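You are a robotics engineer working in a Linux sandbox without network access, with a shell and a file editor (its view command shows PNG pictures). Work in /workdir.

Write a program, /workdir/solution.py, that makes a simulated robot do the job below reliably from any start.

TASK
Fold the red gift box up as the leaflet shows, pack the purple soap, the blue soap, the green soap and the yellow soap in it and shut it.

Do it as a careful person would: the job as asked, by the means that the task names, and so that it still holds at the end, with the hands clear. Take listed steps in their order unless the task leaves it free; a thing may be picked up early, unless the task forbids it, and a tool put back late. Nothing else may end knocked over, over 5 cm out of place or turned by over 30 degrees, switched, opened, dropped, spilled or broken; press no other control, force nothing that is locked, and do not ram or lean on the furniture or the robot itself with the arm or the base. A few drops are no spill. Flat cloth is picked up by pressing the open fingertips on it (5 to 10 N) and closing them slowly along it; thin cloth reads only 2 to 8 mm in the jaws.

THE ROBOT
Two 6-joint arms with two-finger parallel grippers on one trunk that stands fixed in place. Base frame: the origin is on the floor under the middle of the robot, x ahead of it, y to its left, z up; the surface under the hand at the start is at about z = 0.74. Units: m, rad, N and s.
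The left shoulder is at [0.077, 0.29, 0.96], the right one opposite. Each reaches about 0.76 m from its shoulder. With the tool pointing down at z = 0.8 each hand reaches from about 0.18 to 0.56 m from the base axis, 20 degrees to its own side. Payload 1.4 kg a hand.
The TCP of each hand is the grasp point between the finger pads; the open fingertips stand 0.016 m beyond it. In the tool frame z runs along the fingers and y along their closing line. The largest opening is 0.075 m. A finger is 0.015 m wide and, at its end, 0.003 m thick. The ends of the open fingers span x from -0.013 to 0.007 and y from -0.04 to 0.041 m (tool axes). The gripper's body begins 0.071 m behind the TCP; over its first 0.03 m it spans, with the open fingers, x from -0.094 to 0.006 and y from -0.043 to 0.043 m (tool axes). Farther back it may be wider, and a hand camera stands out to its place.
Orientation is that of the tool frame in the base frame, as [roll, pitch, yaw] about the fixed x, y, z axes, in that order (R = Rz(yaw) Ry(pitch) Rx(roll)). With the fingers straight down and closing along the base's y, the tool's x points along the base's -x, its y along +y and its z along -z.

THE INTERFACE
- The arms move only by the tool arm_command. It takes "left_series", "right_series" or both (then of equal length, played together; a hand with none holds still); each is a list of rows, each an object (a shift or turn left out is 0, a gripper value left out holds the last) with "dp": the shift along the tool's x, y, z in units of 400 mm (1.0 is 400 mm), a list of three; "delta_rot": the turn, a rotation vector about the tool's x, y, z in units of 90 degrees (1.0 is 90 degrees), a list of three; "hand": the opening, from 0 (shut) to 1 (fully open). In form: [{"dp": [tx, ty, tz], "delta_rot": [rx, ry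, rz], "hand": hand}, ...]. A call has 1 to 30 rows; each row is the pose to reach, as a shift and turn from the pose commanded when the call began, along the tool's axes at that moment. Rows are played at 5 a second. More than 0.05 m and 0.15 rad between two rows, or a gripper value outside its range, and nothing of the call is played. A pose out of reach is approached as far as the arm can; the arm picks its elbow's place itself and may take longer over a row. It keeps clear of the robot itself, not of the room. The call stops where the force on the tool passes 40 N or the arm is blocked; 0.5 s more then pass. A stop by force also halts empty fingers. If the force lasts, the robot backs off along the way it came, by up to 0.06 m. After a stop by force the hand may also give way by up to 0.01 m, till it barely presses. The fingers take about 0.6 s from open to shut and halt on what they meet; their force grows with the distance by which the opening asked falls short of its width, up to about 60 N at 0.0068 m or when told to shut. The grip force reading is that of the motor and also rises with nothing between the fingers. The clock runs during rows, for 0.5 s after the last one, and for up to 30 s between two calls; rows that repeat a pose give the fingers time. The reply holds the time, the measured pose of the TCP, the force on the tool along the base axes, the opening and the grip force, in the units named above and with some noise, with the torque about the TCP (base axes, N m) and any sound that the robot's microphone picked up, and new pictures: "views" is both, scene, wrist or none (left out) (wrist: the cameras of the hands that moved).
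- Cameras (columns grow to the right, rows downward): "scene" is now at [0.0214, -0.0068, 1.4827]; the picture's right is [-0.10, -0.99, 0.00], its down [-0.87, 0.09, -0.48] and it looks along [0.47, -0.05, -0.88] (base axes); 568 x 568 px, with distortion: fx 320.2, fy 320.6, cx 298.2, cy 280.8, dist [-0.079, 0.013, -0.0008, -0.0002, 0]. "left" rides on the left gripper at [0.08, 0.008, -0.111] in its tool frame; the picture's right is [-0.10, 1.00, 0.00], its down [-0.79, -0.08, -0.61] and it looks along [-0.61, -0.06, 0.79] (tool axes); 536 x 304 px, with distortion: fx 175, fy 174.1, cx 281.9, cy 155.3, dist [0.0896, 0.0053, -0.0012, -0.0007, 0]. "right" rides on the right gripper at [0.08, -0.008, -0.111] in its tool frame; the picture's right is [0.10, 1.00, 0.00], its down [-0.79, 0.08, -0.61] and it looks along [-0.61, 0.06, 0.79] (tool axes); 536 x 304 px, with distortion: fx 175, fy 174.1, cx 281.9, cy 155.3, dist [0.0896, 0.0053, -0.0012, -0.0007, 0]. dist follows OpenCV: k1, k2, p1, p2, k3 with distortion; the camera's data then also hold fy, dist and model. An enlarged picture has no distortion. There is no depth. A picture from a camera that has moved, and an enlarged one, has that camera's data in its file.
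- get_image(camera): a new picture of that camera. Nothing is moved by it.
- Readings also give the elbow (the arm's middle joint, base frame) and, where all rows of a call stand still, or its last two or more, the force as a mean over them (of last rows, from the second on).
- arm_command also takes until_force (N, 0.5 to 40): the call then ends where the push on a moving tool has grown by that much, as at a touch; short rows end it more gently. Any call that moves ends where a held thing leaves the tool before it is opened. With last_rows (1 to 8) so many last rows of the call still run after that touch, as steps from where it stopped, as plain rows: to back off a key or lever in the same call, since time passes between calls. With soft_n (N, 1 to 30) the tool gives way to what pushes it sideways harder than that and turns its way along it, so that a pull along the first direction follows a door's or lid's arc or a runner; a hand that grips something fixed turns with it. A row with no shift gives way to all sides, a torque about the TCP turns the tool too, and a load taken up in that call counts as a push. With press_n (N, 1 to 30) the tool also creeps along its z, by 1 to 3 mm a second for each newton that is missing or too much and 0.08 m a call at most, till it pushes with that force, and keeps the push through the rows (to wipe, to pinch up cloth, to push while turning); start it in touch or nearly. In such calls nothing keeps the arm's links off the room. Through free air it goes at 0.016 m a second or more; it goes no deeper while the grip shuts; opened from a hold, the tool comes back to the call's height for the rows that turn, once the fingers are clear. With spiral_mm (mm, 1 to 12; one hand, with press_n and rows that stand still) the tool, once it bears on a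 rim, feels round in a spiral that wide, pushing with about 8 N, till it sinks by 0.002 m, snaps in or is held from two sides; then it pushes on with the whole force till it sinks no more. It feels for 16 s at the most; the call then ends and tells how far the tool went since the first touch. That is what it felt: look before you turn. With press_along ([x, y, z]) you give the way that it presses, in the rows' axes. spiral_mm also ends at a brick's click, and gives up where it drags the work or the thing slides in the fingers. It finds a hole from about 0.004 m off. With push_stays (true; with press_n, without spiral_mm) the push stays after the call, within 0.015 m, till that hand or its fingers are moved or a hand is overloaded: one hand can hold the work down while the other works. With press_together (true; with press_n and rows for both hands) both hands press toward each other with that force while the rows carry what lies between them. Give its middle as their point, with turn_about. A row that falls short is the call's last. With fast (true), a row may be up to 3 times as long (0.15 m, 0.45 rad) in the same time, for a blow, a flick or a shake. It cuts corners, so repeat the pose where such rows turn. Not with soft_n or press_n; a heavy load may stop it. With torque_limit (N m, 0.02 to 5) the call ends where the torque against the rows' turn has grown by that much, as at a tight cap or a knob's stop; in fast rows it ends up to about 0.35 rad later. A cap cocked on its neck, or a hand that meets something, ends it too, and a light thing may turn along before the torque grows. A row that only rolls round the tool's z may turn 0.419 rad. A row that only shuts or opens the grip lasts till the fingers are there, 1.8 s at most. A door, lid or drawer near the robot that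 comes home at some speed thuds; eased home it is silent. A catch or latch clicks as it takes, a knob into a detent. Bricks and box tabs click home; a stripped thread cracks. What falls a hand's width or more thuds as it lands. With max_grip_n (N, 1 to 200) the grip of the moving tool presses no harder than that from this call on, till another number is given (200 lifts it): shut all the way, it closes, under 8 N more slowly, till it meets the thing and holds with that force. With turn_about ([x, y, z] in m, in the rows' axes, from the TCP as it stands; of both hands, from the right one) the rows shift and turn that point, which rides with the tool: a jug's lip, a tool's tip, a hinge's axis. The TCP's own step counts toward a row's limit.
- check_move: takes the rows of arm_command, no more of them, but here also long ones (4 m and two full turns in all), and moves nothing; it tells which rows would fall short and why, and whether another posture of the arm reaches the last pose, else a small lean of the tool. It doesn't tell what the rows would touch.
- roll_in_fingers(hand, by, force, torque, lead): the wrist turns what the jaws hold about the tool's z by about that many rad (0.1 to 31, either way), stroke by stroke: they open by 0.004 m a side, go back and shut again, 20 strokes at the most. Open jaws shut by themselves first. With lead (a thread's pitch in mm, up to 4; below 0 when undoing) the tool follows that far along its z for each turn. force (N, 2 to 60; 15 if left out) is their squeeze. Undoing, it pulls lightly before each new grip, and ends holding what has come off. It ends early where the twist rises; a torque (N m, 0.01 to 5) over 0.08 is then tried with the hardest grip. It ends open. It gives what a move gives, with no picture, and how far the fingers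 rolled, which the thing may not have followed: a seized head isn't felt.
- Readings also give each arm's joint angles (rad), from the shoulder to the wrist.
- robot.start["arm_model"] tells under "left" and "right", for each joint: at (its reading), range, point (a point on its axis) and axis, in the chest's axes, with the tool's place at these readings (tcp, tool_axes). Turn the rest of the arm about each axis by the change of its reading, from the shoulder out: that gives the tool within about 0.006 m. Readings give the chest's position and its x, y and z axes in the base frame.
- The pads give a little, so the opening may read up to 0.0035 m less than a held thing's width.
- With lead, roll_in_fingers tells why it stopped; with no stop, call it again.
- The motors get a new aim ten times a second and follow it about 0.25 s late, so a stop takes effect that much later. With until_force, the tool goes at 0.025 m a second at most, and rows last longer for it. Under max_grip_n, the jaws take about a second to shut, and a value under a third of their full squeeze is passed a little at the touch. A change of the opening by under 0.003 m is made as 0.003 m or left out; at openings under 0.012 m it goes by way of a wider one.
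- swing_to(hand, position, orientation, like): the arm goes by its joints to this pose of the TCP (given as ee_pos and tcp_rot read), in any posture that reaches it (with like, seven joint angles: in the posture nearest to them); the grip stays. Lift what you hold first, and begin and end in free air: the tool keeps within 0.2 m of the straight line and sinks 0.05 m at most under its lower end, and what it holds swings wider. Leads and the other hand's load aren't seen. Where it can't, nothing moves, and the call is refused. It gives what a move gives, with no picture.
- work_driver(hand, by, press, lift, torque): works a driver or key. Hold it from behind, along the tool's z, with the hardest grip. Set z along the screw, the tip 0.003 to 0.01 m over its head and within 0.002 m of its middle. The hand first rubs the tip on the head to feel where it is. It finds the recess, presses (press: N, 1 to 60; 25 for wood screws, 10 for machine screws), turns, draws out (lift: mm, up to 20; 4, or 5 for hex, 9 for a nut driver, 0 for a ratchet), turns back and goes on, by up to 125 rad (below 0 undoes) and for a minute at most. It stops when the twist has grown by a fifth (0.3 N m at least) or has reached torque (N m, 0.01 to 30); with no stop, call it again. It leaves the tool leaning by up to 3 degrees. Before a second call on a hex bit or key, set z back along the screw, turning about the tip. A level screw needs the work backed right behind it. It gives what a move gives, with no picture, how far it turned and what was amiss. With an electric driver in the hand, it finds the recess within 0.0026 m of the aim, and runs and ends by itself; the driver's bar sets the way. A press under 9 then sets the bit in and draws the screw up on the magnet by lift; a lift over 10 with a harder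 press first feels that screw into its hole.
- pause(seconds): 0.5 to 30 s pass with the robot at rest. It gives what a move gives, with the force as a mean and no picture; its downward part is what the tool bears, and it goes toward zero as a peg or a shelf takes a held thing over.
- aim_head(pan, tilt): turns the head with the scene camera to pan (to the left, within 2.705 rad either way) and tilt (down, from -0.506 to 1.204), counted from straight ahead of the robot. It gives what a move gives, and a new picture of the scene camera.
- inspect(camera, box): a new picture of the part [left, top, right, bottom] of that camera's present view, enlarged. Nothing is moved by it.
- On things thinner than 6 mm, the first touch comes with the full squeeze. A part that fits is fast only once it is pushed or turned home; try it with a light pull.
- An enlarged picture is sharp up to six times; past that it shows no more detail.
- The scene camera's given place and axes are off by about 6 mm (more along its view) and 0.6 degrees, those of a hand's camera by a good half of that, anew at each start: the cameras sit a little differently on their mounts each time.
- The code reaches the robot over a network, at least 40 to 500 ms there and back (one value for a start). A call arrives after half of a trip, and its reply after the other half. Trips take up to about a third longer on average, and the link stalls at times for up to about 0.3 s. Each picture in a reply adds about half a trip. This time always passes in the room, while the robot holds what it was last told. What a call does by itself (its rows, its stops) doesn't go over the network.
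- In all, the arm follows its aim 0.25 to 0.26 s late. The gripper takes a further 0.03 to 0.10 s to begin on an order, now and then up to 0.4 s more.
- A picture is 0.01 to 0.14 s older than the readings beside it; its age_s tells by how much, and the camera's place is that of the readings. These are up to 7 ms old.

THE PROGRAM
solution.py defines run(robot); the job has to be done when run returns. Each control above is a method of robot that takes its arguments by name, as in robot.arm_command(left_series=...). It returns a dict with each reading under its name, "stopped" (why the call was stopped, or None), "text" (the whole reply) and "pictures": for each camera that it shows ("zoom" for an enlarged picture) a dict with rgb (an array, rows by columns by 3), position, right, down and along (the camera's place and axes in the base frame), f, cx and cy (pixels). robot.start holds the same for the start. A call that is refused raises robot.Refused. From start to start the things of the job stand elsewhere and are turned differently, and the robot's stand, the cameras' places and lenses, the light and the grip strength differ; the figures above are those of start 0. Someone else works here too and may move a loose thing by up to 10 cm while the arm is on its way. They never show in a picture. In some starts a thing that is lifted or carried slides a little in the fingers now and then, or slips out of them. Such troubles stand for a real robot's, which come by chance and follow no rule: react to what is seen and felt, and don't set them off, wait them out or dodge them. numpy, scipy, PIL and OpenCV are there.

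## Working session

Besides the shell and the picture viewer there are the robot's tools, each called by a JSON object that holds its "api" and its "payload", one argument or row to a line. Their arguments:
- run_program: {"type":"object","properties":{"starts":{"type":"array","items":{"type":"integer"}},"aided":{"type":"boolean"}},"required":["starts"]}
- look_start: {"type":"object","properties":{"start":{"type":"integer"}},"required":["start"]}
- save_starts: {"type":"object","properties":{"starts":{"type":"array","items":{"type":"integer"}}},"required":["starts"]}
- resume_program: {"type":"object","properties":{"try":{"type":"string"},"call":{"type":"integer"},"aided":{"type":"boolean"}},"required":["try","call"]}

Start 0 reads:
clock: 0.0
left_ee_pos: [0.3029, 0.142, 0.9819]
left_tcp_rot: [3.14, 0.002, 3.14]
left_force: [-0.9, 0.2, -0.5]
left_wrist_torque: [0.04, -0.02, -0.03]
left_opening: 0.0751
left_grip_force: 0.0
left_joint angles: [0.504, 0.211, 0.0, 1.583, 1.346, 1.573, 0.503]
left_elbow: [0.1259, 0.2641, 1.2181]
right_ee_pos: [0.2547, -0.1003, 1.0181]
right_tcp_rot: [3.141, 0.002, -3.138]
right_force: [-1.4, -0.5, 0.4]
right_wrist_torque: [-0.02, -0.02, -0.01]
right_opening: 0.0751
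right_grip_force: 0.1
right_joint angles: [0.698, 0.159, 0.0, 1.503, 1.478, 1.573, 0.695]
right_elbow: [0.107, -0.2599, 1.2207]
chest position: [-0.0001, 0.0001, 0.96]
chest axes: [[1.0, 0.0, 0.0], [0.0, 1.0, 0.0], [0.0, 0.0, 1.0]]
head pan, tilt: [-0.101, 1.073]
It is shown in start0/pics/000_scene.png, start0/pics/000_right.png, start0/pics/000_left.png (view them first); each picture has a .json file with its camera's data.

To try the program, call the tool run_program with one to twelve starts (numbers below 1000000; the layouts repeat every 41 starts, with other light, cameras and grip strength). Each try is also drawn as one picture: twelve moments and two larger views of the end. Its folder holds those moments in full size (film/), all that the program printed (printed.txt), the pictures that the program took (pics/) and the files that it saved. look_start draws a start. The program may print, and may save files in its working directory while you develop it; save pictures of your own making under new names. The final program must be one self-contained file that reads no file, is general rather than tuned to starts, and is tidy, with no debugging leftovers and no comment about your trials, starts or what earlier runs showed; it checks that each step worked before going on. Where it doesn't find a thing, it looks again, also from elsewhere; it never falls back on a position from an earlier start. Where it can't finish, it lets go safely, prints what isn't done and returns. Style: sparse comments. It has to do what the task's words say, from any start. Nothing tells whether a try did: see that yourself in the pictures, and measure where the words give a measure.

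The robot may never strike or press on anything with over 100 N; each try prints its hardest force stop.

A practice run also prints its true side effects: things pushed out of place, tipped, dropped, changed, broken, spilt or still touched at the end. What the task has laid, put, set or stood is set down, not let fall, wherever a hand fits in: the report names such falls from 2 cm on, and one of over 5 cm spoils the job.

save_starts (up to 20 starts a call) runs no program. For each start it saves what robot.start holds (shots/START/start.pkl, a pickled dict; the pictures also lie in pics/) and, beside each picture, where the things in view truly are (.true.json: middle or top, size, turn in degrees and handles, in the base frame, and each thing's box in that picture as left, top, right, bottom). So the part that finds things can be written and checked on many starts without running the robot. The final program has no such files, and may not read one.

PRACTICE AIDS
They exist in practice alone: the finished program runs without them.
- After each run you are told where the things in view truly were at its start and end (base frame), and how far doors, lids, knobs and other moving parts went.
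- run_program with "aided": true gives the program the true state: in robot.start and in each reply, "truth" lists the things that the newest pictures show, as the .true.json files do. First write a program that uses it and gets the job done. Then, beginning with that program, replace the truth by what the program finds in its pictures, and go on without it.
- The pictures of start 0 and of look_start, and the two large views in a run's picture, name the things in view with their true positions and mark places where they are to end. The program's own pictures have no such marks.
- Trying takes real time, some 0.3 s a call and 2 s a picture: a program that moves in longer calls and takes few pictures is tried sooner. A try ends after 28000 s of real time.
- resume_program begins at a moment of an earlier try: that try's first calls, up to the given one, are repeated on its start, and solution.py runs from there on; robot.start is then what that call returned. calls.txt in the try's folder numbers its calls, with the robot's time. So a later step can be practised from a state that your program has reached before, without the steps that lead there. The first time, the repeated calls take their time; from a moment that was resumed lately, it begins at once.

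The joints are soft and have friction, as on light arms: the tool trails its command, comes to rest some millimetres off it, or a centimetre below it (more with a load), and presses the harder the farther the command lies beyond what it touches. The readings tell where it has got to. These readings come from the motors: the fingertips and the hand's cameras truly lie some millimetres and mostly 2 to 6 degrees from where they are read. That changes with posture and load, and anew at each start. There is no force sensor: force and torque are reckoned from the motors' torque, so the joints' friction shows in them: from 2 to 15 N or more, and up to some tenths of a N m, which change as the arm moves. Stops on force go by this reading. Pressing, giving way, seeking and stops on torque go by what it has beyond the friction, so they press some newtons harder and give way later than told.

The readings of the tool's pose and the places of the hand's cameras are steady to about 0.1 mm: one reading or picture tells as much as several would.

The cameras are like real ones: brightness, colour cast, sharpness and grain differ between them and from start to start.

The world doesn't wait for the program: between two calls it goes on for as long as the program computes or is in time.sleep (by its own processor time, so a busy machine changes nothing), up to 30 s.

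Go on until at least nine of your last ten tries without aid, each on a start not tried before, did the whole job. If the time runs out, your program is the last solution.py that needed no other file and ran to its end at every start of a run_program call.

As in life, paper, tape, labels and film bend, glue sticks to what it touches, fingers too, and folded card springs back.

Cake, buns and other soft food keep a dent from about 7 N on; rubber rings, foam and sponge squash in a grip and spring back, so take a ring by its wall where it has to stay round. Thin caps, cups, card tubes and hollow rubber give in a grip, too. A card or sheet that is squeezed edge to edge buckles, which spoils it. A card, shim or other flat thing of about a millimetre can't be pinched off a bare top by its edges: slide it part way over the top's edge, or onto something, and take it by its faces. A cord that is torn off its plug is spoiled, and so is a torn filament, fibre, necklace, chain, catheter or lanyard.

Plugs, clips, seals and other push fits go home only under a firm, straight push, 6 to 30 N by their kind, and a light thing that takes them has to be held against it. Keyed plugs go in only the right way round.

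```bash
cd /workdir; ls -laR . | head -60; cat start0/pics/*.json; nproc; free -g; python3 -V; pip list 2>/dev/null
```

```text
.:
total 16
drwxr-xr-x  4 agent agent 4096 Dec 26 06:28 .
drwxr-xr-x 22 root  root  4096 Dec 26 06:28 ..
drwxr-xr-x  2 agent agent 4096 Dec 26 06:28 pics
drwxr-xr-x  3 agent agent 4096 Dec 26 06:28 start0

./pics:
total 8
drwxr-xr-x 2 agent agent 4096 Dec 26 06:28 .
drwxr-xr-x 4 agent agent 4096 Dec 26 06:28 ..

./start0:
total 12
drwxr-xr-x 3 agent agent 4096 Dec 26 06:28 .
drwxr-xr-x 4 agent agent 4096 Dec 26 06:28 ..
drwxr-xr-x 2 agent agent 4096 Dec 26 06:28 pics

./start0/pics:
total 904
drwxr-xr-x 2 agent agent   4096 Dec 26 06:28 .
drwxr-xr-x 3 agent agent   4096 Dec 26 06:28 ..
-rw-r--r-- 1 agent agent    271 Jan  1  1970 000_left.json
-rw-r--r-- 1 agent agent 255455 Jan  1  1970 000_left.png
-rw-r--r-- 1 agent agent    276 Jan  1  1970 000_right.json
-rw-r--r-- 1 agent agent 281690 Jan  1  1970 000_right.png
-rw-r--r-- 1 agent agent    277 Jan  1  1970 000_scene.json
-rw-r--r-- 1 agent agent 364096 Jan  1  1970 000_scene.png
{"position": [0.2222, 0.1504, 1.0921], "right": [0.1001, 0.995, 0.003], "down": [0.786, -0.081, 0.6129], "along": [0.61, -0.059, -0.7902], "f": 175.0, "cx": 281.9, "cy": 155.3, "fy": 174.1, "dist": [0.0896, 0.0053, -0.0012, -0.0007, 0], "model": "radial", "age_s": 0.022}{"position": [0.1743, -0.1081, 1.1288], "right": [-0.1004, 0.9949, 0.001], "down": [0.7863, 0.0788, 0.6128], "along": [0.6096, 0.0624, -0.7903], "f": 175.0, "cx": 281.9, "cy": 155.3, "fy": 174.1, "dist": [0.0896, 0.0053, -0.0012, -0.0007, 0], "model": "radial", "age_s": 0.02}{"position": [0.0214, -0.0068, 1.4827], "right": [-0.1011, -0.9949, 0.0], "down": [-0.8742, 0.0888, -0.4774], "along": [0.475, -0.0482, -0.8787], "f": 320.2, "cx": 298.2, "cy":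 280.8, "fy": 320.6, "dist": [-0.079, 0.013, -0.0008, -0.0002, 0], "model": "radial", "age_s": 0.028}2
               total        used        free      shared  buff/cache   available
Mem:               3           0           3           0           0           3
Swap:              0           0           0
Python 3.13.15
```

View /workdir/start0/pics/000_scene.png

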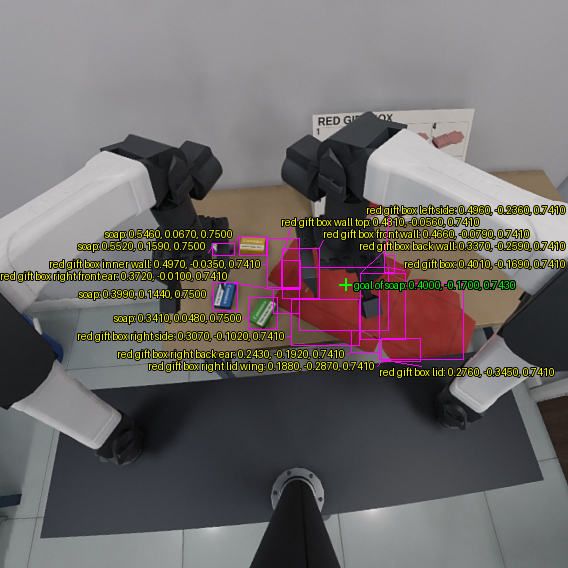

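View /workdir/start0/pics/000_right.png

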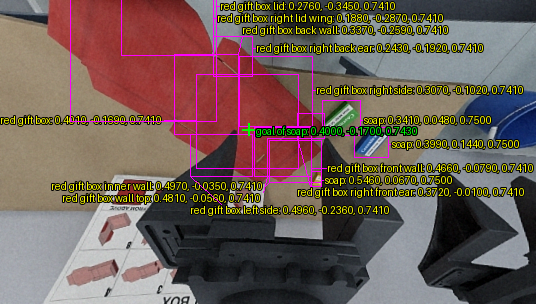

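View /workdir/start0/pics/000_left.png

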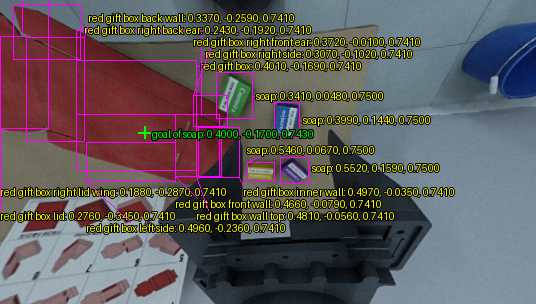

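{"api": "save_starts", "payload": {
  "starts": [0,1,2,3,4,5,6,7,8,9,10,11,12,13,14,15,16,17,18,19]
}}

```text
shots/0: start.pkl, pics/000_scene.true.json, pics/000_right.true.json, pics/000_left.true.json
shots/1: start.pkl, pics/000_scene.true.json, pics/000_right.true.json, pics/000_left.true.json
shots/2: start.pkl, pics/000_scene.true.json, pics/000_right.true.json, pics/000_left.true.json
shots/3: start.pkl, pics/000_scene.true.json, pics/000_right.true.json, pics/000_left.true.json
shots/4: start.pkl, pics/000_scene.true.json, pics/000_right.true.json, pics/000_left.true.json
shots/5: start.pkl, pics/000_scene.true.json, pics/000_right.true.json, pics/000_left.true.json
shots/6: start.pkl, pics/000_scene.true.json, pics/000_right.true.json, pics/000_left.true.json
shots/7: start.pkl, pics/000_scene.true.json, pics/000_right.true.json, pics/000_left.true.json
shots/8: start.pkl, pics/000_scene.true.json, pics/000_right.true.json, pics/000_left.true.json
shots/9: start.pkl, pics/000_scene.true.json, pics/000_right.true.json, pics/000_left.true.json
shots/10: start.pkl, pics/000_scene.true.json, pics/000_right.true.json, pics/000_left.true.json
shots/11: start.pkl, pics/000_scene.true.json, pics/000_right.true.json, pics/000_left.true.json
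shots/12: start.pkl, pics/000_scene.true.json, pics/000_right.true.json, pics/000_left.true.json
shots/13: start.pkl, pics/000_scene.true.json, pics/000_right.true.json, pics/000_left.true.json
shots/14: start.pkl, pics/000_scene.true.json, pics/000_right.true.json, pics/000_left.true.json
shots/15: start.pkl, pics/000_scene.true.json, pics/000_right.true.json, pics/000_left.true.json
shots/16: start.pkl, pics/000_scene.true.json, pics/000_right.true.json, pics/000_left.true.json
shots/17: start.pkl, pics/000_scene.true.json, pics/000_right.true.json, pics/000_left.true.json
shots/18: start.pkl, pics/000_scene.true.json, pics/000_right.true.json, pics/000_left.true.json
shots/19: start.pkl, pics/000_scene.true.json, pics/000_right.true.json, pics/000_left.true.json
```

{"api": "look_start", "payload": {
  "start": 1
}}

```text
clock: 0.0
left_ee_pos: [0.3473, 0.1852, 0.9521]
left_tcp_rot: [3.142, -0.007, 3.138]
left_force: [-0.8, -0.1, 0.5]
left_wrist_torque: [0.0, -0.03, 0.05]
left_opening: 0.075
left_grip_force: 0.1
left_joint angles: [0.333, 0.311, 0.0, 1.576, 1.26, 1.569, 0.33]
left_elbow: [0.155, 0.2669, 1.2111]
right_ee_pos: [0.3524, -0.1783, 0.9519]
right_tcp_rot: [-3.14, 0.0, -3.138]
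right_force: [-0.5, 0.8, -0.2]
right_wrist_torque: [0.02, -0.03, 0.02]
right_opening: 0.075
right_grip_force: 0.1
right_joint angles: [0.349, 0.333, 0.0, 1.546, 1.264, 1.573, 0.346]
right_elbow: [0.16, -0.264, 1.209]
chest position: [-0.0001, 0.0, 0.9599]
chest axes: [[1.0, 0.0, 0.0], [0.0, 1.0, 0.0], [0.0, 0.0, 1.0]]
head pan, tilt: [-0.145, 1.08]
pictures: runs/002_start1/pics/000_scene.png, runs/002_start1/pics/000_right.png, runs/002_start1/pics/000_left.png
```

```bash
cd /workdir; ls shots/0/pics; cat shots/0/pics/000_scene.true.json; python3 -c "
import pickle,pprint
d=pickle.load(open('shots/0/start.pkl','rb'))
for k,v in d.items():
    if k=='pictures':
        for c,p in v.items(): print(c,{a:(b if a!='rgb' else b.shape) for a,b in p.items()})
    else: print(k,repr(v))
"
python3 -c "
import cv2,numpy as np
ims=[cv2.imread(f'shots/{i}/pics/000_scene.png')[80:420,60:540] for i in range(20)]
m=np.vstack([np.hstack(ims[i*4:i*4+4]) for i in range(5)])
cv2.imwrite('pics/m.png',m)
print(cv2.__version__)
"
```

```text
000_left.json
000_left.png
000_left.true.json
000_right.json
000_right.png
000_right.true.json
000_scene.json
000_scene.png
000_scene.true.json
{"time_s": 0.0, "things": [{"name": "red gift box", "centre": [0.401, -0.169, 0.741], "size": [0.183, 0.173, 0.003], "yaw": 145.0, "tilt": 0, "foot_top_z": [0.74, 0.743], "box": [299, 267, 388, 330]}, {"name": "soap", "centre": [0.552, 0.159, 0.75], "size": [0.068, 0.044, 0.021], "yaw": -144.0, "tilt": 0, "foot_top_z": [0.74, 0.761], "box": [212, 243, 234, 255]}, {"name": "red gift box inside", "top": [0.4, -0.17, 0.743], "size": [0.156, 0.136], "yaw": 145.0}, {"name": "soap", "centre": [0.399, 0.144, 0.75], "size": [0.068, 0.044, 0.021], "yaw": 167.0, "tilt": 0, "foot_top_z": [0.74, 0.761], "box": [213, 282, 237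, 310]}, {"name": "soap", "centre": [0.341, 0.048, 0.75], "size": [0.068, 0.044, 0.021], "yaw": -33.0, "tilt": 0, "foot_top_z": [0.74, 0.761], "box": [248, 297, 277, 329]}, {"name": "soap", "centre": [0.546, 0.067, 0.75], "size": [0.068, 0.044, 0.021], "yaw": -100.0, "tilt": 0, "foot_top_z": [0.74, 0.761], "box": [239, 236, 266, 255]}, {"name": "red gift box right side", "centre": [0.307, -0.102, 0.741], "moves": "turns", "axis": [0.58, 0.81, 0.0], "pivot": [0.327, -0.116, 0.741], "now": 0.0, "shut_open": [90.0, 0.0], "box": [291, 299, 359, 345]}, {"name": "red gift box right back ear", "centre": [0.243, -0.192, 0.741], "handles": [[0.235, -0.211, 0.741]], "moves": "turns", "axis": [-0.81, 0.58, 0.0], "pivot": [0.258, -0.169, 0.741], "now": 0.0, "shut_open": [90.0, 0.0], "box": [351, 330, 379, 352]}, {"name": "red gift box right front ear", "centre": [0.372, -0.01, 0.741], "handles": [[0.389, 0.006, 0.741]], "moves": "turns", "axis": [0.81, -0.58, 0.0], "pivot": [0.355, -0.034, 0.741], "now": -0.0, "shut_open": [90.0, 0.0], "box": [273, 289, 299, 313]}, {"name": "red gift box back wall", "centre": [0.337, -0.259, 0.741], "moves": "turns", "axis": [-0.81, 0.58, 0.0], "pivot": [0.351, -0.24, 0.741], "now": -0.0, "shut_open": [90.0, 0.0], "box": [360, 273, 405, 339]}, {"name": "red gift box right lid wing", "centre": [0.188, -0.287, 0.741], "handles": [[0.171, -0.288, 0.741]], "moves": "turns", "axis": [0.58, 0.81, 0.0], "pivot": [0.205, -0.295, 0.741], "now": 0.0, "shut_open": [90.0, 0.0], "box": [381, 338, 420, 361]}, {"name": "red gift box front wall", "centre": [0.466, -0.079, 0.741], "moves": "turns", "axis": [0.81, -0.58, 0.0], "pivot": [0.452, -0.098, 0.741], "now": -0.0, "shut_open": [90.0, 0.0], "box": [282, 248, 319, 298]}, {"name": "red gift box inner wall", "centre":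 [0.497, -0.035, 0.741], "handles": [[0.506, -0.022, 0.741]], "moves": "turns", "axis": [0.81, -0.58, 0.0], "pivot": [0.483, -0.054, 0.741], "now": -0.0, "shut_open": [90.0, 0.0], "box": [267, 238, 299, 287]}, {"name": "red gift box wall top", "centre": [0.481, -0.056, 0.741], "moves": "turns", "axis": [0.81, -0.58, 0.0], "pivot": [0.479, -0.059, 0.741], "now": -0.0, "shut_open": [90.0, 0.0], "box": [281, 260, 300, 288]}, {"name": "red gift box lid", "centre": [0.276, -0.345, 0.741], "moves": "turns", "axis": [-0.81, 0.58, 0.0], "pivot": [0.323, -0.279, 0.741], "now": 0.0, "shut_open": [90.0, 0.0], "box": [379, 283, 463, 359]}, {"name": "red gift box left side", "centre": [0.496, -0.236, 0.741], "moves": "turns", "axis": [-0.58, -0.81, 0.0], "pivot": [0.476, -0.222, 0.741], "now": 0.0, "shut_open": [90.0, 0.0], "box": [384, 255, 394, 272]}]}stopped None
text 'clock: 0.0\nleft_ee_pos: [0.3029, 0.142, 0.9819]\nleft_tcp_rot: [3.14, 0.002, 3.14]\nleft_force: [-0.9, 0.2, -0.5]\nleft_wrist_torque: [0.04, -0.02, -0.03]\nleft_opening: 0.0751\nleft_grip_force: 0.0\nleft_joint angles: [0.504, 0.211, 0.0, 1.583, 1.346, 1.573, 0.503]\nleft_elbow: [0.1259, 0.2641, 1.2181]\nright_ee_pos: [0.2547, -0.1003, 1.0181]\nright_tcp_rot: [3.141, 0.002, -3.138]\nright_force: [-1.4, -0.5, 0.4]\nright_wrist_torque: [-0.02, -0.02, -0.01]\nright_opening: 0.0751\nright_grip_force: 0.1\nright_joint angles: [0.698, 0.159, 0.0, 1.503, 1.478, 1.573, 0.695]\nright_elbow: [0.107, -0.2599, 1.2207]\nchest position: [-0.0001, 0.0001, 0.96]\nchest axes: [[1.0, 0.0, 0.0], [0.0, 1.0, 0.0], [0.0, 0.0, 1.0]]\nhead pan, tilt: [-0.101, 1.073]'
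clock 0.0
left_ee_pos [0.3029, 0.142, 0.9819]
left_tcp_rot [3.14, 0.002, 3.14]
left_force [-0.9, 0.2, -0.5]
left_wrist_torque [0.04, -0.02, -0.03]
left_opening 0.0751
left_grip_force 0.0
left_joint angles [0.504, 0.211, 0.0, 1.583, 1.346, 1.573, 0.503]
left_elbow [0.1259, 0.2641, 1.2181]
right_ee_pos [0.2547, -0.1003, 1.0181]
right_tcp_rot [3.141, 0.002, -3.138]
right_force [-1.4, -0.5, 0.4]
right_wrist_torque [-0.02, -0.02, -0.01]
right_opening 0.0751
right_grip_force 0.1
right_joint angles [0.698, 0.159, 0.0, 1.503, 1.478, 1.573, 0.695]
right_elbow [0.107, -0.2599, 1.2207]
chest position [-0.0001, 0.0001, 0.96]
chest axes [[1.0, 0.0, 0.0], [0.0, 1.0, 0.0], [0.0, 0.0, 1.0]]
head pan, tilt [-0.101, 1.073]
scene {'position': array([ 0.0214, -0.0068,  1.4827]), 'right': array([-0.1011, -0.9949,  0.    ]), 'down': array([-0.8742,  0.0888, -0.4774]), 'along': array([ 0.475 , -0.0482, -0.8787]), 'f': 320.2, 'cx': 298.2, 'cy': 280.8, 'fy': 320.6, 'dist': array([-0.079 ,  0.013 , -0.0008, -0.0002,  0.    ]), 'model': 'radial', 'age_s': 0.028, 'rgb': (568, 568, 3)}
right {'position': array([ 0.1743, -0.1081,  1.1288]), 'right': array([-0.1004,  0.9949,  0.001 ]), 'down': array([0.7863, 0.0788, 0.6128]), 'along': array([ 0.6096,  0.0624, -0.7903]), 'f': 175.0, 'cx': 281.9, 'cy': 155.3, 'fy': 174.1, 'dist': array([ 0.0896,  0.0053, -0.0012, -0.0007,  0.    ]), 'model': 'radial', 'age_s': 0.02, 'rgb': (304, 536, 3)}
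left {'position': array([0.2222, 0.1504, 1.0921]), 'right': array([0.1001, 0.995 , 0.003 ]), 'down': array([ 0.786 , -0.081 ,  0.6129]), 'along': array([ 0.61  , -0.059 , -0.7902]), 'f': 175.0, 'cx': 281.9, 'cy': 155.3, 'fy': 174.1, 'dist': array([ 0.0896,  0.0053, -0.0012, -0.0007,  0.    ]), 'model': 'radial', 'age_s': 0.022, 'rgb': (304, 536, 3)}
arm_model {'left': {'at': [0.5051, 0.21084, 0.0, 1.58371, 1.346, 1.57307, 0.503], 'range': [[-2.58309, 3.01942], [-1.53589, 2.05949], [0.0, 0.0], [0.03491, 3.05433], [-1.53589, 1.53589], [0.03491, 3.10669], [-2.05949, 2.05949]], 'point': [[0.06, 0.3, -0.0409], [0.0775, 0.2903, 0.0], [0.0775, 0.2903, 0.0], [0.1258, 0.2636, 0.2582], [0.3465, 0.1415, 0.2623], [0.3812, 0.1224, 0.1883], [0.3467, 0.1415, 0.153]], 'axis': [[0.0, 0.0, -1.0], [0.484, 0.8751, 0.0], [0.0, 0.0, 0.0], [0.484, 0.8751, 0.0], [0.484, 0.8751, 0.0], [0.8751, -0.484, 0.0011], [-0.002, -0.0014, 1.0]], 'slides': [False, False, False, False, False, False, False], 'tcp': [0.3029, 0.1418, 0.0219], 'tool_axes': [[-1.0, 0.0022, -0.002], [0.0022, 1.0, 0.0014], [0.002, 0.0014, -1.0]]}, 'right': {'at': [0.69796, 0.1583, 0.0, 1.50308, 1.47917, 1.57202, 0.69482], 'range': [[-2.58309, 3.01942], [-1.53589, 2.05949], [0.0, 0.0], [0.03491, 3.05433], [-1.53589, 1.53589], [0.03491, 3.10669], [-2.05949, 2.05949]], 'point': [[0.06, -0.3, -0.0409], [0.0753, -0.2871, 0.0], [0.0753, -0.2871, 0.0], [0.1072, -0.2604, 0.2607], [0.2983, -0.1001, 0.2983], [0.3286, -0.0747, 0.2243], [0.2984, -0.1001, 0.189]], 'axis': [[0.0, 0.0, 1.0], [-0.6427, 0.7662, 0.0], [0.0, 0.0, 0.0], [-0.6427, 0.7662, 0.0], [-0.6427, 0.7662, 0.0], [-0.7662, -0.6427, -0.001], [0.0015, -0.0003, -1.0]], 'slides': [False, False, False, False, False, False, False], 'tcp': [0.2546, -0.1003, 0.0579], 'tool_axes': [[-1.0,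 -0.0032, -0.0015], [-0.0032, 1.0, -0.0003], [0.0015, -0.0003, -1.0]]}}
4.12.0
```

View /workdir/pics/m.png

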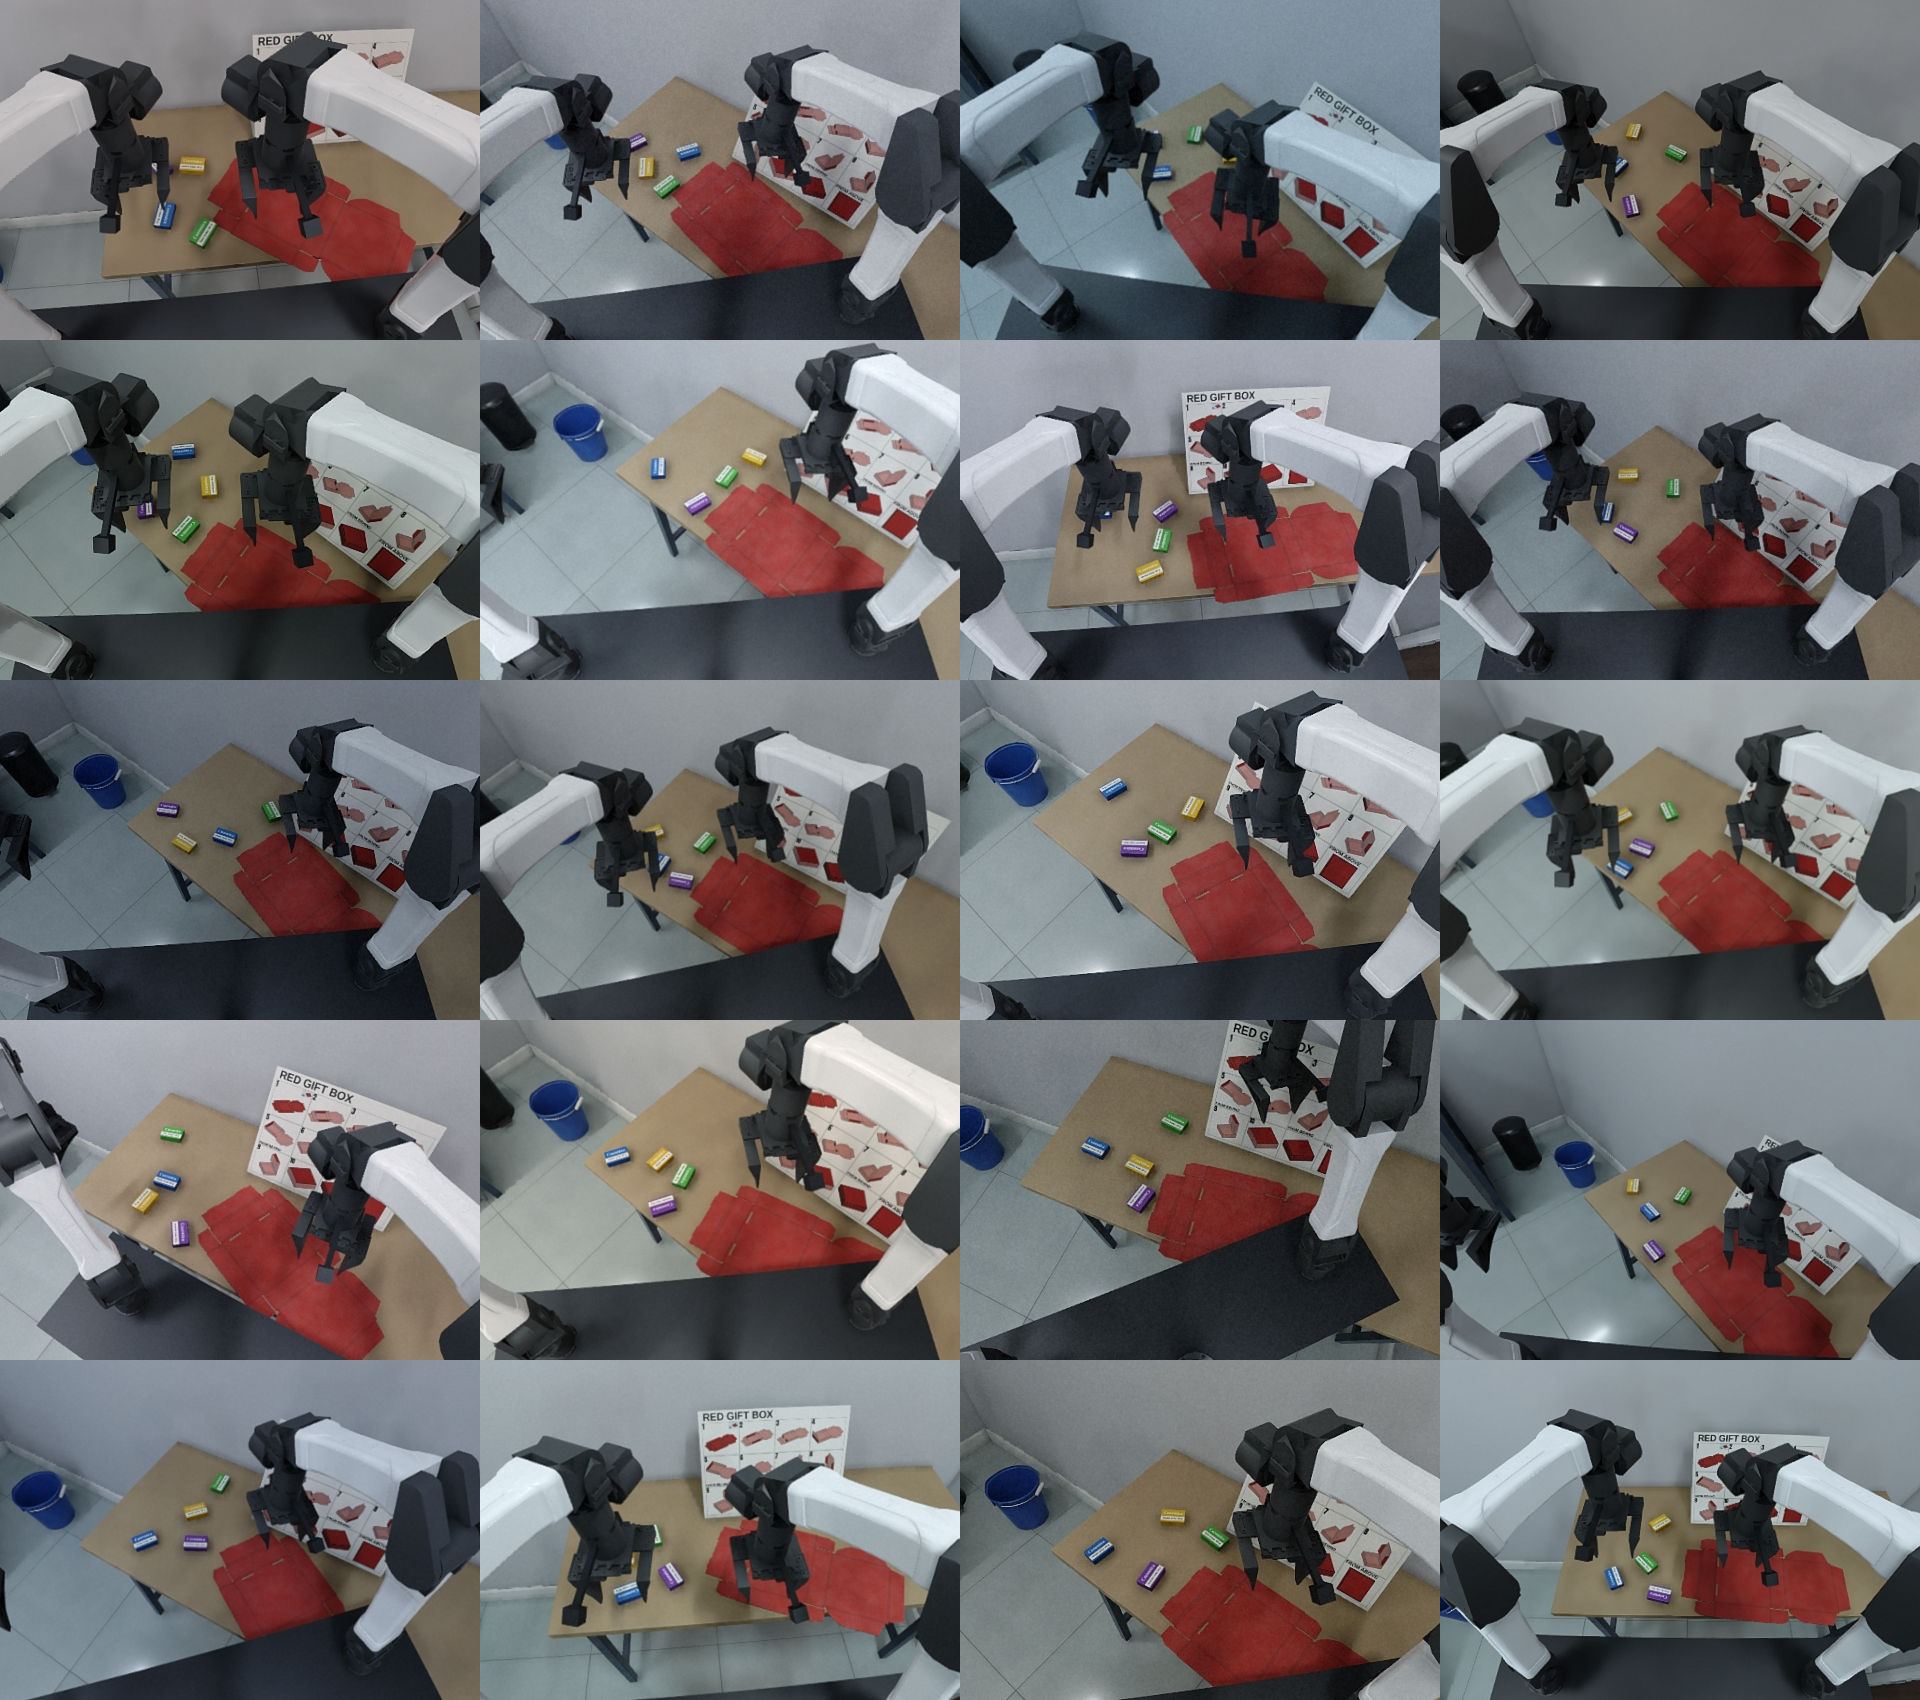

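{"api": "save_starts", "payload": {
  "starts": [20,21,22,23,24,25,26,27,28,29,30,31,32,33,34,35,36,37,38,39]
}}

```text
shots/20: start.pkl, pics/000_scene.true.json, pics/000_right.true.json, pics/000_left.true.json
shots/21: start.pkl, pics/000_scene.true.json, pics/000_right.true.json, pics/000_left.true.json
shots/22: start.pkl, pics/000_scene.true.json, pics/000_right.true.json, pics/000_left.true.json
shots/23: start.pkl, pics/000_scene.true.json, pics/000_right.true.json, pics/000_left.true.json
shots/24: start.pkl, pics/000_scene.true.json, pics/000_right.true.json, pics/000_left.true.json
shots/25: start.pkl, pics/000_scene.true.json, pics/000_right.true.json, pics/000_left.true.json
shots/26: start.pkl, pics/000_scene.true.json, pics/000_right.true.json, pics/000_left.true.json
shots/27: start.pkl, pics/000_scene.true.json, pics/000_right.true.json, pics/000_left.true.json
shots/28: start.pkl, pics/000_scene.true.json, pics/000_right.true.json, pics/000_left.true.json
shots/29: start.pkl, pics/000_scene.true.json, pics/000_right.true.json, pics/000_left.true.json
shots/30: start.pkl, pics/000_scene.true.json, pics/000_right.true.json, pics/000_left.true.json
shots/31: start.pkl, pics/000_scene.true.json, pics/000_right.true.json, pics/000_left.true.json
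shots/32: start.pkl, pics/000_scene.true.json, pics/000_right.true.json, pics/000_left.true.json
shots/33: start.pkl, pics/000_scene.true.json, pics/000_right.true.json, pics/000_left.true.json
shots/34: start.pkl, pics/000_scene.true.json, pics/000_right.true.json, pics/000_left.true.json
shots/35: start.pkl, pics/000_scene.true.json, pics/000_right.true.json, pics/000_left.true.json
shots/36: start.pkl, pics/000_scene.true.json, pics/000_right.true.json, pics/000_left.true.json
shots/37: start.pkl, pics/000_scene.true.json, pics/000_right.true.json, pics/000_left.true.json
shots/38: start.pkl, pics/000_scene.true.json, pics/000_right.true.json, pics/000_left.true.json
shots/39: start.pkl, pics/000_scene.true.json, pics/000_right.true.json, pics/000_left.true.json
```

{"api": "save_starts", "payload": {
  "starts": [40,41,42]
}}

```text
shots/40: start.pkl, pics/000_scene.true.json, pics/000_right.true.json, pics/000_left.true.json
shots/41: start.pkl, pics/000_scene.true.json, pics/000_right.true.json, pics/000_left.true.json
shots/42: start.pkl, pics/000_scene.true.json, pics/000_right.true.json, pics/000_left.true.json
```

```bash
cd /workdir; python3 -c "
import json,pickle
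for i in range(43):
    T={}
    soaps=[]
    for c in ['scene','left','right']:
        for t in json.load(open(f'shots/{i}/pics/000_{c}.true.json'))['things']:
            if t['name']=='soap':
                s=(t['centre'][0],t['centre'][1])
                if s not in soaps: soaps.append(s); sz=t['size']
            else: T[t['name']]=t
    d=pickle.load(open(f'shots/{i}/start.pkl','rb'))
    b=T['red gift box']
    print(i,b['centre'],b['size'],b['yaw'],sz,soaps,d['left_ee_pos'],d['right_ee_pos'],d['chest position'][2], [k for k in T if not k.startswith('red gift')])
"
python3 -c "
import cv2,numpy as np
ims=[cv2.imread(f'shots/{i}/pics/000_scene.png')[80:420,60:540] for i in range(20,40)]
m=np.vstack([np.hstack(ims[i*4:i*4+4]) for i in range(5)])
cv2.imwrite('pics/m.png',m)
"
```

```text
0 [0.401, -0.169, 0.741] [0.183, 0.173, 0.003] 145.0 [0.068, 0.044, 0.021] [(0.552, 0.159), (0.399, 0.144), (0.341, 0.048), (0.546, 0.067)] [0.3029, 0.142, 0.9819] [0.2547, -0.1003, 1.0181] 0.96 []
1 [0.352, -0.116, 0.741] [0.183, 0.173, 0.003] 126.0 [0.068, 0.044, 0.021] [(0.656, 0.167), (0.594, -0.001), (0.475, 0.075), (0.55, 0.132)] [0.3473, 0.1852, 0.9521] [0.3524, -0.1783, 0.9519] 0.9599 ['gift box leaflet']
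2 [0.364, -0.026, 0.741] [0.183, 0.173, 0.003] 133.0 [0.068, 0.044, 0.021] [(0.656, 0.247), (0.522, 0.199), (0.697, 0.113), (0.617, -0.026)] [0.2836, 0.178, 1.0192] [0.27, -0.0443, 0.952] 0.9599 []
3 [0.348, -0.137, 0.741] [0.183, 0.173, 0.003] 138.0 [0.068, 0.044, 0.021] [(0.435, 0.138), (0.589, 0.2), (0.651, -0.002), (0.754, 0.157)] [0.3463, 0.1889, 0.9518] [0.3154, -0.1124, 0.9854] 0.9599 []
4 [0.257, -0.073, 0.741] [0.183, 0.173, 0.003] 144.0 [0.068, 0.044, 0.021] [(0.489, 0.233), (0.685, 0.133), (0.411, 0.116), (0.547, 0.054)] [0.291, 0.1619, 1.0029] [0.2589, -0.0886, 0.9928] 0.96 []
5 [0.352, -0.183, 0.741] [0.183, 0.173, 0.003] 134.0 [0.068, 0.044, 0.021] [(0.482, 0.021), (0.623, 0.136), (0.57, -0.072), (0.638, -0.167)] [0.3587, 0.4837, 0.9505] [0.3291, -0.2183, 0.981] 0.96 []
6 [0.375, -0.193, 0.741] [0.183, 0.173, 0.003] -175.0 [0.068, 0.044, 0.021] [(0.529, 0.063), (0.56, 0.255), (0.426, 0.075), (0.33, 0.112)] [0.3599, 0.1624, 0.9521] [0.3141, -0.1149, 0.9521] 0.9601 []
7 [0.281, -0.149, 0.741] [0.183, 0.173, 0.003] 136.0 [0.068, 0.044, 0.021] [(0.432, 0.142), (0.51, 0.212), (0.603, -0.012), (0.666, 0.146)] [0.3436, 0.1949, 0.9767] [0.3081, -0.1317, 0.9516] 0.96 ['gift box leaflet']
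8 [0.326, -0.212, 0.741] [0.183, 0.173, 0.003] 121.0 [0.068, 0.044, 0.021] [(0.64, 0.171), (0.516, -0.014), (0.606, -0.173), (0.502, 0.113)] [0.2855, 0.4268, 1.0108] [0.3401, -0.2005, 0.9516] 0.9601 []
9 [0.312, -0.211, 0.741] [0.183, 0.173, 0.003] 134.0 [0.068, 0.044, 0.021] [(0.439, -0.004), (0.507, 0.053), (0.56, -0.1), (0.632, 0.061)] [0.324, 0.0841, 0.9515] [0.3548, -0.1732, 0.9516] 0.9601 []
10 [0.301, -0.119, 0.741] [0.183, 0.173, 0.003] 113.0 [0.068, 0.044, 0.021] [(0.503, 0.121), (0.717, 0.182), (0.547, 0.046), (0.616, -0.043)] [0.3305, 0.5194, 0.9519] [0.2984, -0.1496, 0.9821] 0.9601 ['gift box leaflet']
11 [0.308, -0.17, 0.741] [0.183, 0.173, 0.003] 128.0 [0.068, 0.044, 0.021] [(0.523, 0.053), (0.461, 0.12), (0.661, -0.04), (0.652, 0.119)] [0.3103, 0.1252, 1.0018] [0.3345, -0.2115, 0.9514] 0.9599 ['gift box leaflet']
12 [0.351, 0.117, 0.741] [0.183, 0.173, 0.003] 156.0 [0.068, 0.044, 0.021] [(0.27, 0.339), (0.396, 0.469), (0.555, 0.561), (0.308, 0.481)] [0.1867, 0.6269, 0.9523] [0.2732, 0.0185, 0.9519] 0.9599 []
13 [0.254, -0.158, 0.741] [0.183, 0.173, 0.003] 147.0 [0.068, 0.044, 0.021] [(0.393, 0.11), (0.568, 0.241), (0.481, 0.049), (0.542, 0.114)] [0.3234, 0.5275, 0.9521] [0.3021, -0.1428, 0.9952] 0.9601 ['gift box leaflet']
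14 [0.258, -0.208, 0.741] [0.183, 0.173, 0.003] 143.0 [0.068, 0.044, 0.021] [(0.39, -0.023), (0.588, 0.048), (0.584, -0.189), (0.483, -0.049)] [0.299, 0.3988, 0.9704] [0.3691, -0.3683, 0.9518] 0.9599 ['gift box leaflet']
15 [0.401, -0.139, 0.741] [0.183, 0.173, 0.003] 131.0 [0.068, 0.044, 0.021] [(0.474, 0.114), (0.633, 0.147), (0.719, 0.036), (0.753, 0.228)] [0.2466, 0.4735, 1.0177] [0.3093, -0.1249, 0.9945] 0.9599 []
16 [0.293, -0.216, 0.741] [0.183, 0.173, 0.003] 102.0 [0.068, 0.044, 0.021] [(0.503, -0.033), (0.554, 0.113), (0.71, -0.16), (0.618, -0.057)] [0.2931, 0.4107, 0.9493] [0.3289, -0.2179, 0.9519] 0.9602 ['gift box leaflet']
17 [0.505, -0.21, 0.741] [0.183, 0.173, 0.003] 157.0 [0.068, 0.044, 0.021] [(0.492, 0.088), (0.452, 0.198), (0.632, 0.14), (0.556, 0.223)] [0.3007, 0.1445, 1.0111] [0.3095, -0.1246, 0.9516] 0.9599 []
18 [0.299, -0.158, 0.741] [0.183, 0.173, 0.003] 132.0 [0.068, 0.044, 0.021] [(0.477, 0.043), (0.573, 0.177), (0.574, -0.136), (0.661, -0.03)] [0.3557, 0.4886, 0.9508] [0.2824, -0.1778, 1.0142] 0.9598 []
19 [0.381, -0.195, 0.741] [0.183, 0.173, 0.003] 174.0 [0.068, 0.044, 0.021] [(0.319, 0.068), (0.372, 0.214), (0.427, 0.116), (0.588, 0.078)] [0.3018, 0.1423, 1.0241] [0.3032, -0.1384, 0.9825] 0.96 []
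20 [0.36, -0.154, 0.741] [0.183, 0.173, 0.003] 136.0 [0.068, 0.044, 0.021] [(0.739, -0.047), (0.542, 0.162), (0.571, 0.033), (0.637, 0.126)] [0.3169, 0.1049, 0.9517] [0.3122, -0.1157, 0.9956] 0.96 []
21 [0.402, -0.202, 0.741] [0.183, 0.173, 0.003] 148.0 [0.068, 0.044, 0.021] [(0.601, 0.077), (0.386, 0.223), (0.34, 0.118), (0.442, 0.115)] [0.2635, 0.4546, 1.0065] [0.3621, -0.1574, 0.9516] 0.96 []
22 [0.313, -0.155, 0.741] [0.183, 0.173, 0.003] 135.0 [0.068, 0.044, 0.021] [(0.393, 0.083), (0.556, 0.129), (0.469, 0.031), (0.59, -0.062)] [0.3213, 0.0914, 0.9518] [0.2936, -0.16, 1.0154] 0.96 ['gift box leaflet']
23 [0.396, -0.031, 0.741] [0.183, 0.173, 0.003] 130.0 [0.068, 0.044, 0.021] [(0.652, 0.085), (0.691, 0.309), (0.521, 0.191), (0.529, 0.326)] [0.3124, 0.2429, 0.9829] [0.3247, -0.0804, 0.952] 0.9598 ['gift box leaflet']
24 [0.293, -0.25, 0.741] [0.183, 0.173, 0.003] 117.0 [0.068, 0.044, 0.021] [(0.547, -0.167), (0.651, 0.073), (0.447, 0.067), (0.505, -0.054)] [0.3251, 0.0787, 0.9519] [0.3082, -0.2464, 0.9517] 0.96 ['gift box leaflet']
25 [0.347, -0.042, 0.741] [0.183, 0.173, 0.003] 146.0 [0.068, 0.044, 0.021] [(0.474, 0.14), (0.534, 0.237), (0.627, -0.034), (0.656, 0.233)] [0.3214, 0.2298, 1.0023] [0.3246, -0.0786, 0.952] 0.9599 []
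26 [0.345, 0.168, 0.741] [0.183, 0.173, 0.003] 169.0 [0.068, 0.044, 0.021] [(0.288, 0.456), (0.395, 0.471), (0.395, 0.575), (0.527, 0.494)] [0.1583, 0.5421, 0.9841] [0.2724, 0.0181, 0.9522] 0.9599 []
27 [0.307, -0.055, 0.741] [0.183, 0.173, 0.003] 131.0 [0.068, 0.044, 0.021] [(0.605, -0.035), (0.622, 0.101), (0.509, 0.148), (0.406, 0.183)] [0.3287, 0.2201, 0.9516] [0.3144, -0.1144, 0.9516] 0.9601 ['gift box leaflet']
28 [0.316, -0.11, 0.741] [0.183, 0.173, 0.003] 126.0 [0.068, 0.044, 0.021] [(0.412, 0.124), (0.502, 0.093), (0.599, -0.066), (0.609, 0.148)] [0.3427, 0.1966, 0.9753] [0.322, -0.091, 0.9517] 0.9598 []
29 [0.429, -0.264, 0.741] [0.183, 0.173, 0.003] 179.0 [0.068, 0.044, 0.021] [(0.436, 0.046), (0.383, 0.226), (0.554, 0.22), (0.695, 0.051)] [0.326, 0.526, 0.9515] [0.3042, -0.138, 0.9834] 0.96 []
30 [0.253, -0.112, 0.741] [0.183, 0.173, 0.003] 143.0 [0.068, 0.044, 0.021] [(0.45, 0.106), (0.576, 0.222), (0.506, 0.015), (0.625, -0.006)] [0.3391, 0.2024, 0.9521] [0.3016, -0.1425, 1.0205] 0.9599 ['gift box leaflet']
31 [0.375, -0.128, 0.741] [0.183, 0.173, 0.003] 114.0 [0.068, 0.044, 0.021] [(0.576, 0.084), (0.643, 0.202), (0.709, -0.008), (0.634, 0.04)] [0.3315, 0.5197, 0.951] [0.3543, -0.1742, 0.952] 0.9599 ['gift box leaflet']
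32 [0.326, -0.235, 0.741] [0.183, 0.173, 0.003] 131.0 [0.068, 0.044, 0.021] [(0.445, 0.017), (0.705, 0.062), (0.538, -0.094), (0.644, -0.201)] [0.3777, 0.4444, 0.9501] [0.3442, -0.2584, 0.9905] 0.9602 ['gift box leaflet']
33 [0.377, -0.098, 0.741] [0.183, 0.173, 0.003] 122.0 [0.068, 0.044, 0.021] [(0.528, 0.18), (0.57, 0.274), (0.635, 0.024), (0.741, 0.134)] [0.3427, 0.1941, 0.9751] [0.2782, -0.4342, 0.9507] 0.9601 ['gift box leaflet']
34 [0.42, -0.153, 0.741] [0.183, 0.173, 0.003] 137.0 [0.068, 0.044, 0.021] [(0.598, 0.009), (0.588, 0.118), (0.694, -0.038), (0.75, 0.084)] [0.2656, 0.4525, 0.9979] [0.3536, -0.1755, 0.9516] 0.9601 []
35 [0.34, -0.136, 0.741] [0.183, 0.173, 0.003] 129.0 [0.068, 0.044, 0.021] [(0.429, 0.122), (0.485, 0.198), (0.593, 0.26), (0.512, 0.071)] [0.3838, 0.2666, 0.9516] [0.3262, -0.0733, 0.952] 0.96 []
36 [0.313, -0.113, 0.741] [0.183, 0.173, 0.003] 115.0 [0.068, 0.044, 0.021] [(0.537, 0.048), (0.709, -0.02), (0.575, -0.055), (0.654, 0.115)] [0.3111, 0.1232, 0.9515] [0.3023, -0.1431, 0.9941] 0.9601 []
37 [0.274, -0.174, 0.741] [0.183, 0.173, 0.003] 127.0 [0.068, 0.044, 0.021] [(0.453, 0.012), (0.644, 0.117), (0.547, -0.102), (0.574, 0.072)] [0.3184, 0.1004, 0.9748] [0.3224, -0.2287, 0.9519] 0.9599 ['gift box leaflet']
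38 [0.268, -0.132, 0.741] [0.183, 0.173, 0.003] 125.0 [0.068, 0.044, 0.021] [(0.475, 0.085), (0.554, -0.024), (0.462, 0.225), (0.544, 0.157)] [0.3592, 0.1644, 0.9518] [0.3186, -0.0991, 0.9517] 0.96 ['gift box leaflet']
39 [0.354, 0.14, 0.741] [0.183, 0.173, 0.003] -178.0 [0.068, 0.044, 0.021] [(0.391, 0.539), (0.294, 0.355), (0.481, 0.601), (0.485, 0.432)] [0.3242, 0.3981, 1.0013] [0.2734, 0.0119, 0.9516] 0.9601 []
40 [0.29, -0.204, 0.741] [0.183, 0.173, 0.003] 105.0 [0.068, 0.044, 0.021] [(0.519, -0.014), (0.523, 0.127), (0.567, -0.103), (0.667, 0.062)] [0.2854, 0.4252, 0.9868] [0.367, -0.2388, 0.9517] 0.96 ['gift box leaflet']
41 [0.401, -0.169, 0.741] [0.183, 0.173, 0.003] 145.0 [0.068, 0.044, 0.021] [(0.552, 0.159), (0.399, 0.144), (0.341, 0.048), (0.546, 0.067)] [0.361, 0.1609, 0.9517] [0.3435, -0.195, 0.9518] 0.9601 []
42 [0.352, -0.116, 0.741] [0.183, 0.173, 0.003] 126.0 [0.068, 0.044, 0.021] [(0.656, 0.167), (0.594, -0.001), (0.475, 0.075), (0.55, 0.132)] [0.3254, 0.5257, 0.9522] [0.3556, -0.1719, 0.952] 0.9602 ['gift box leaflet']
```

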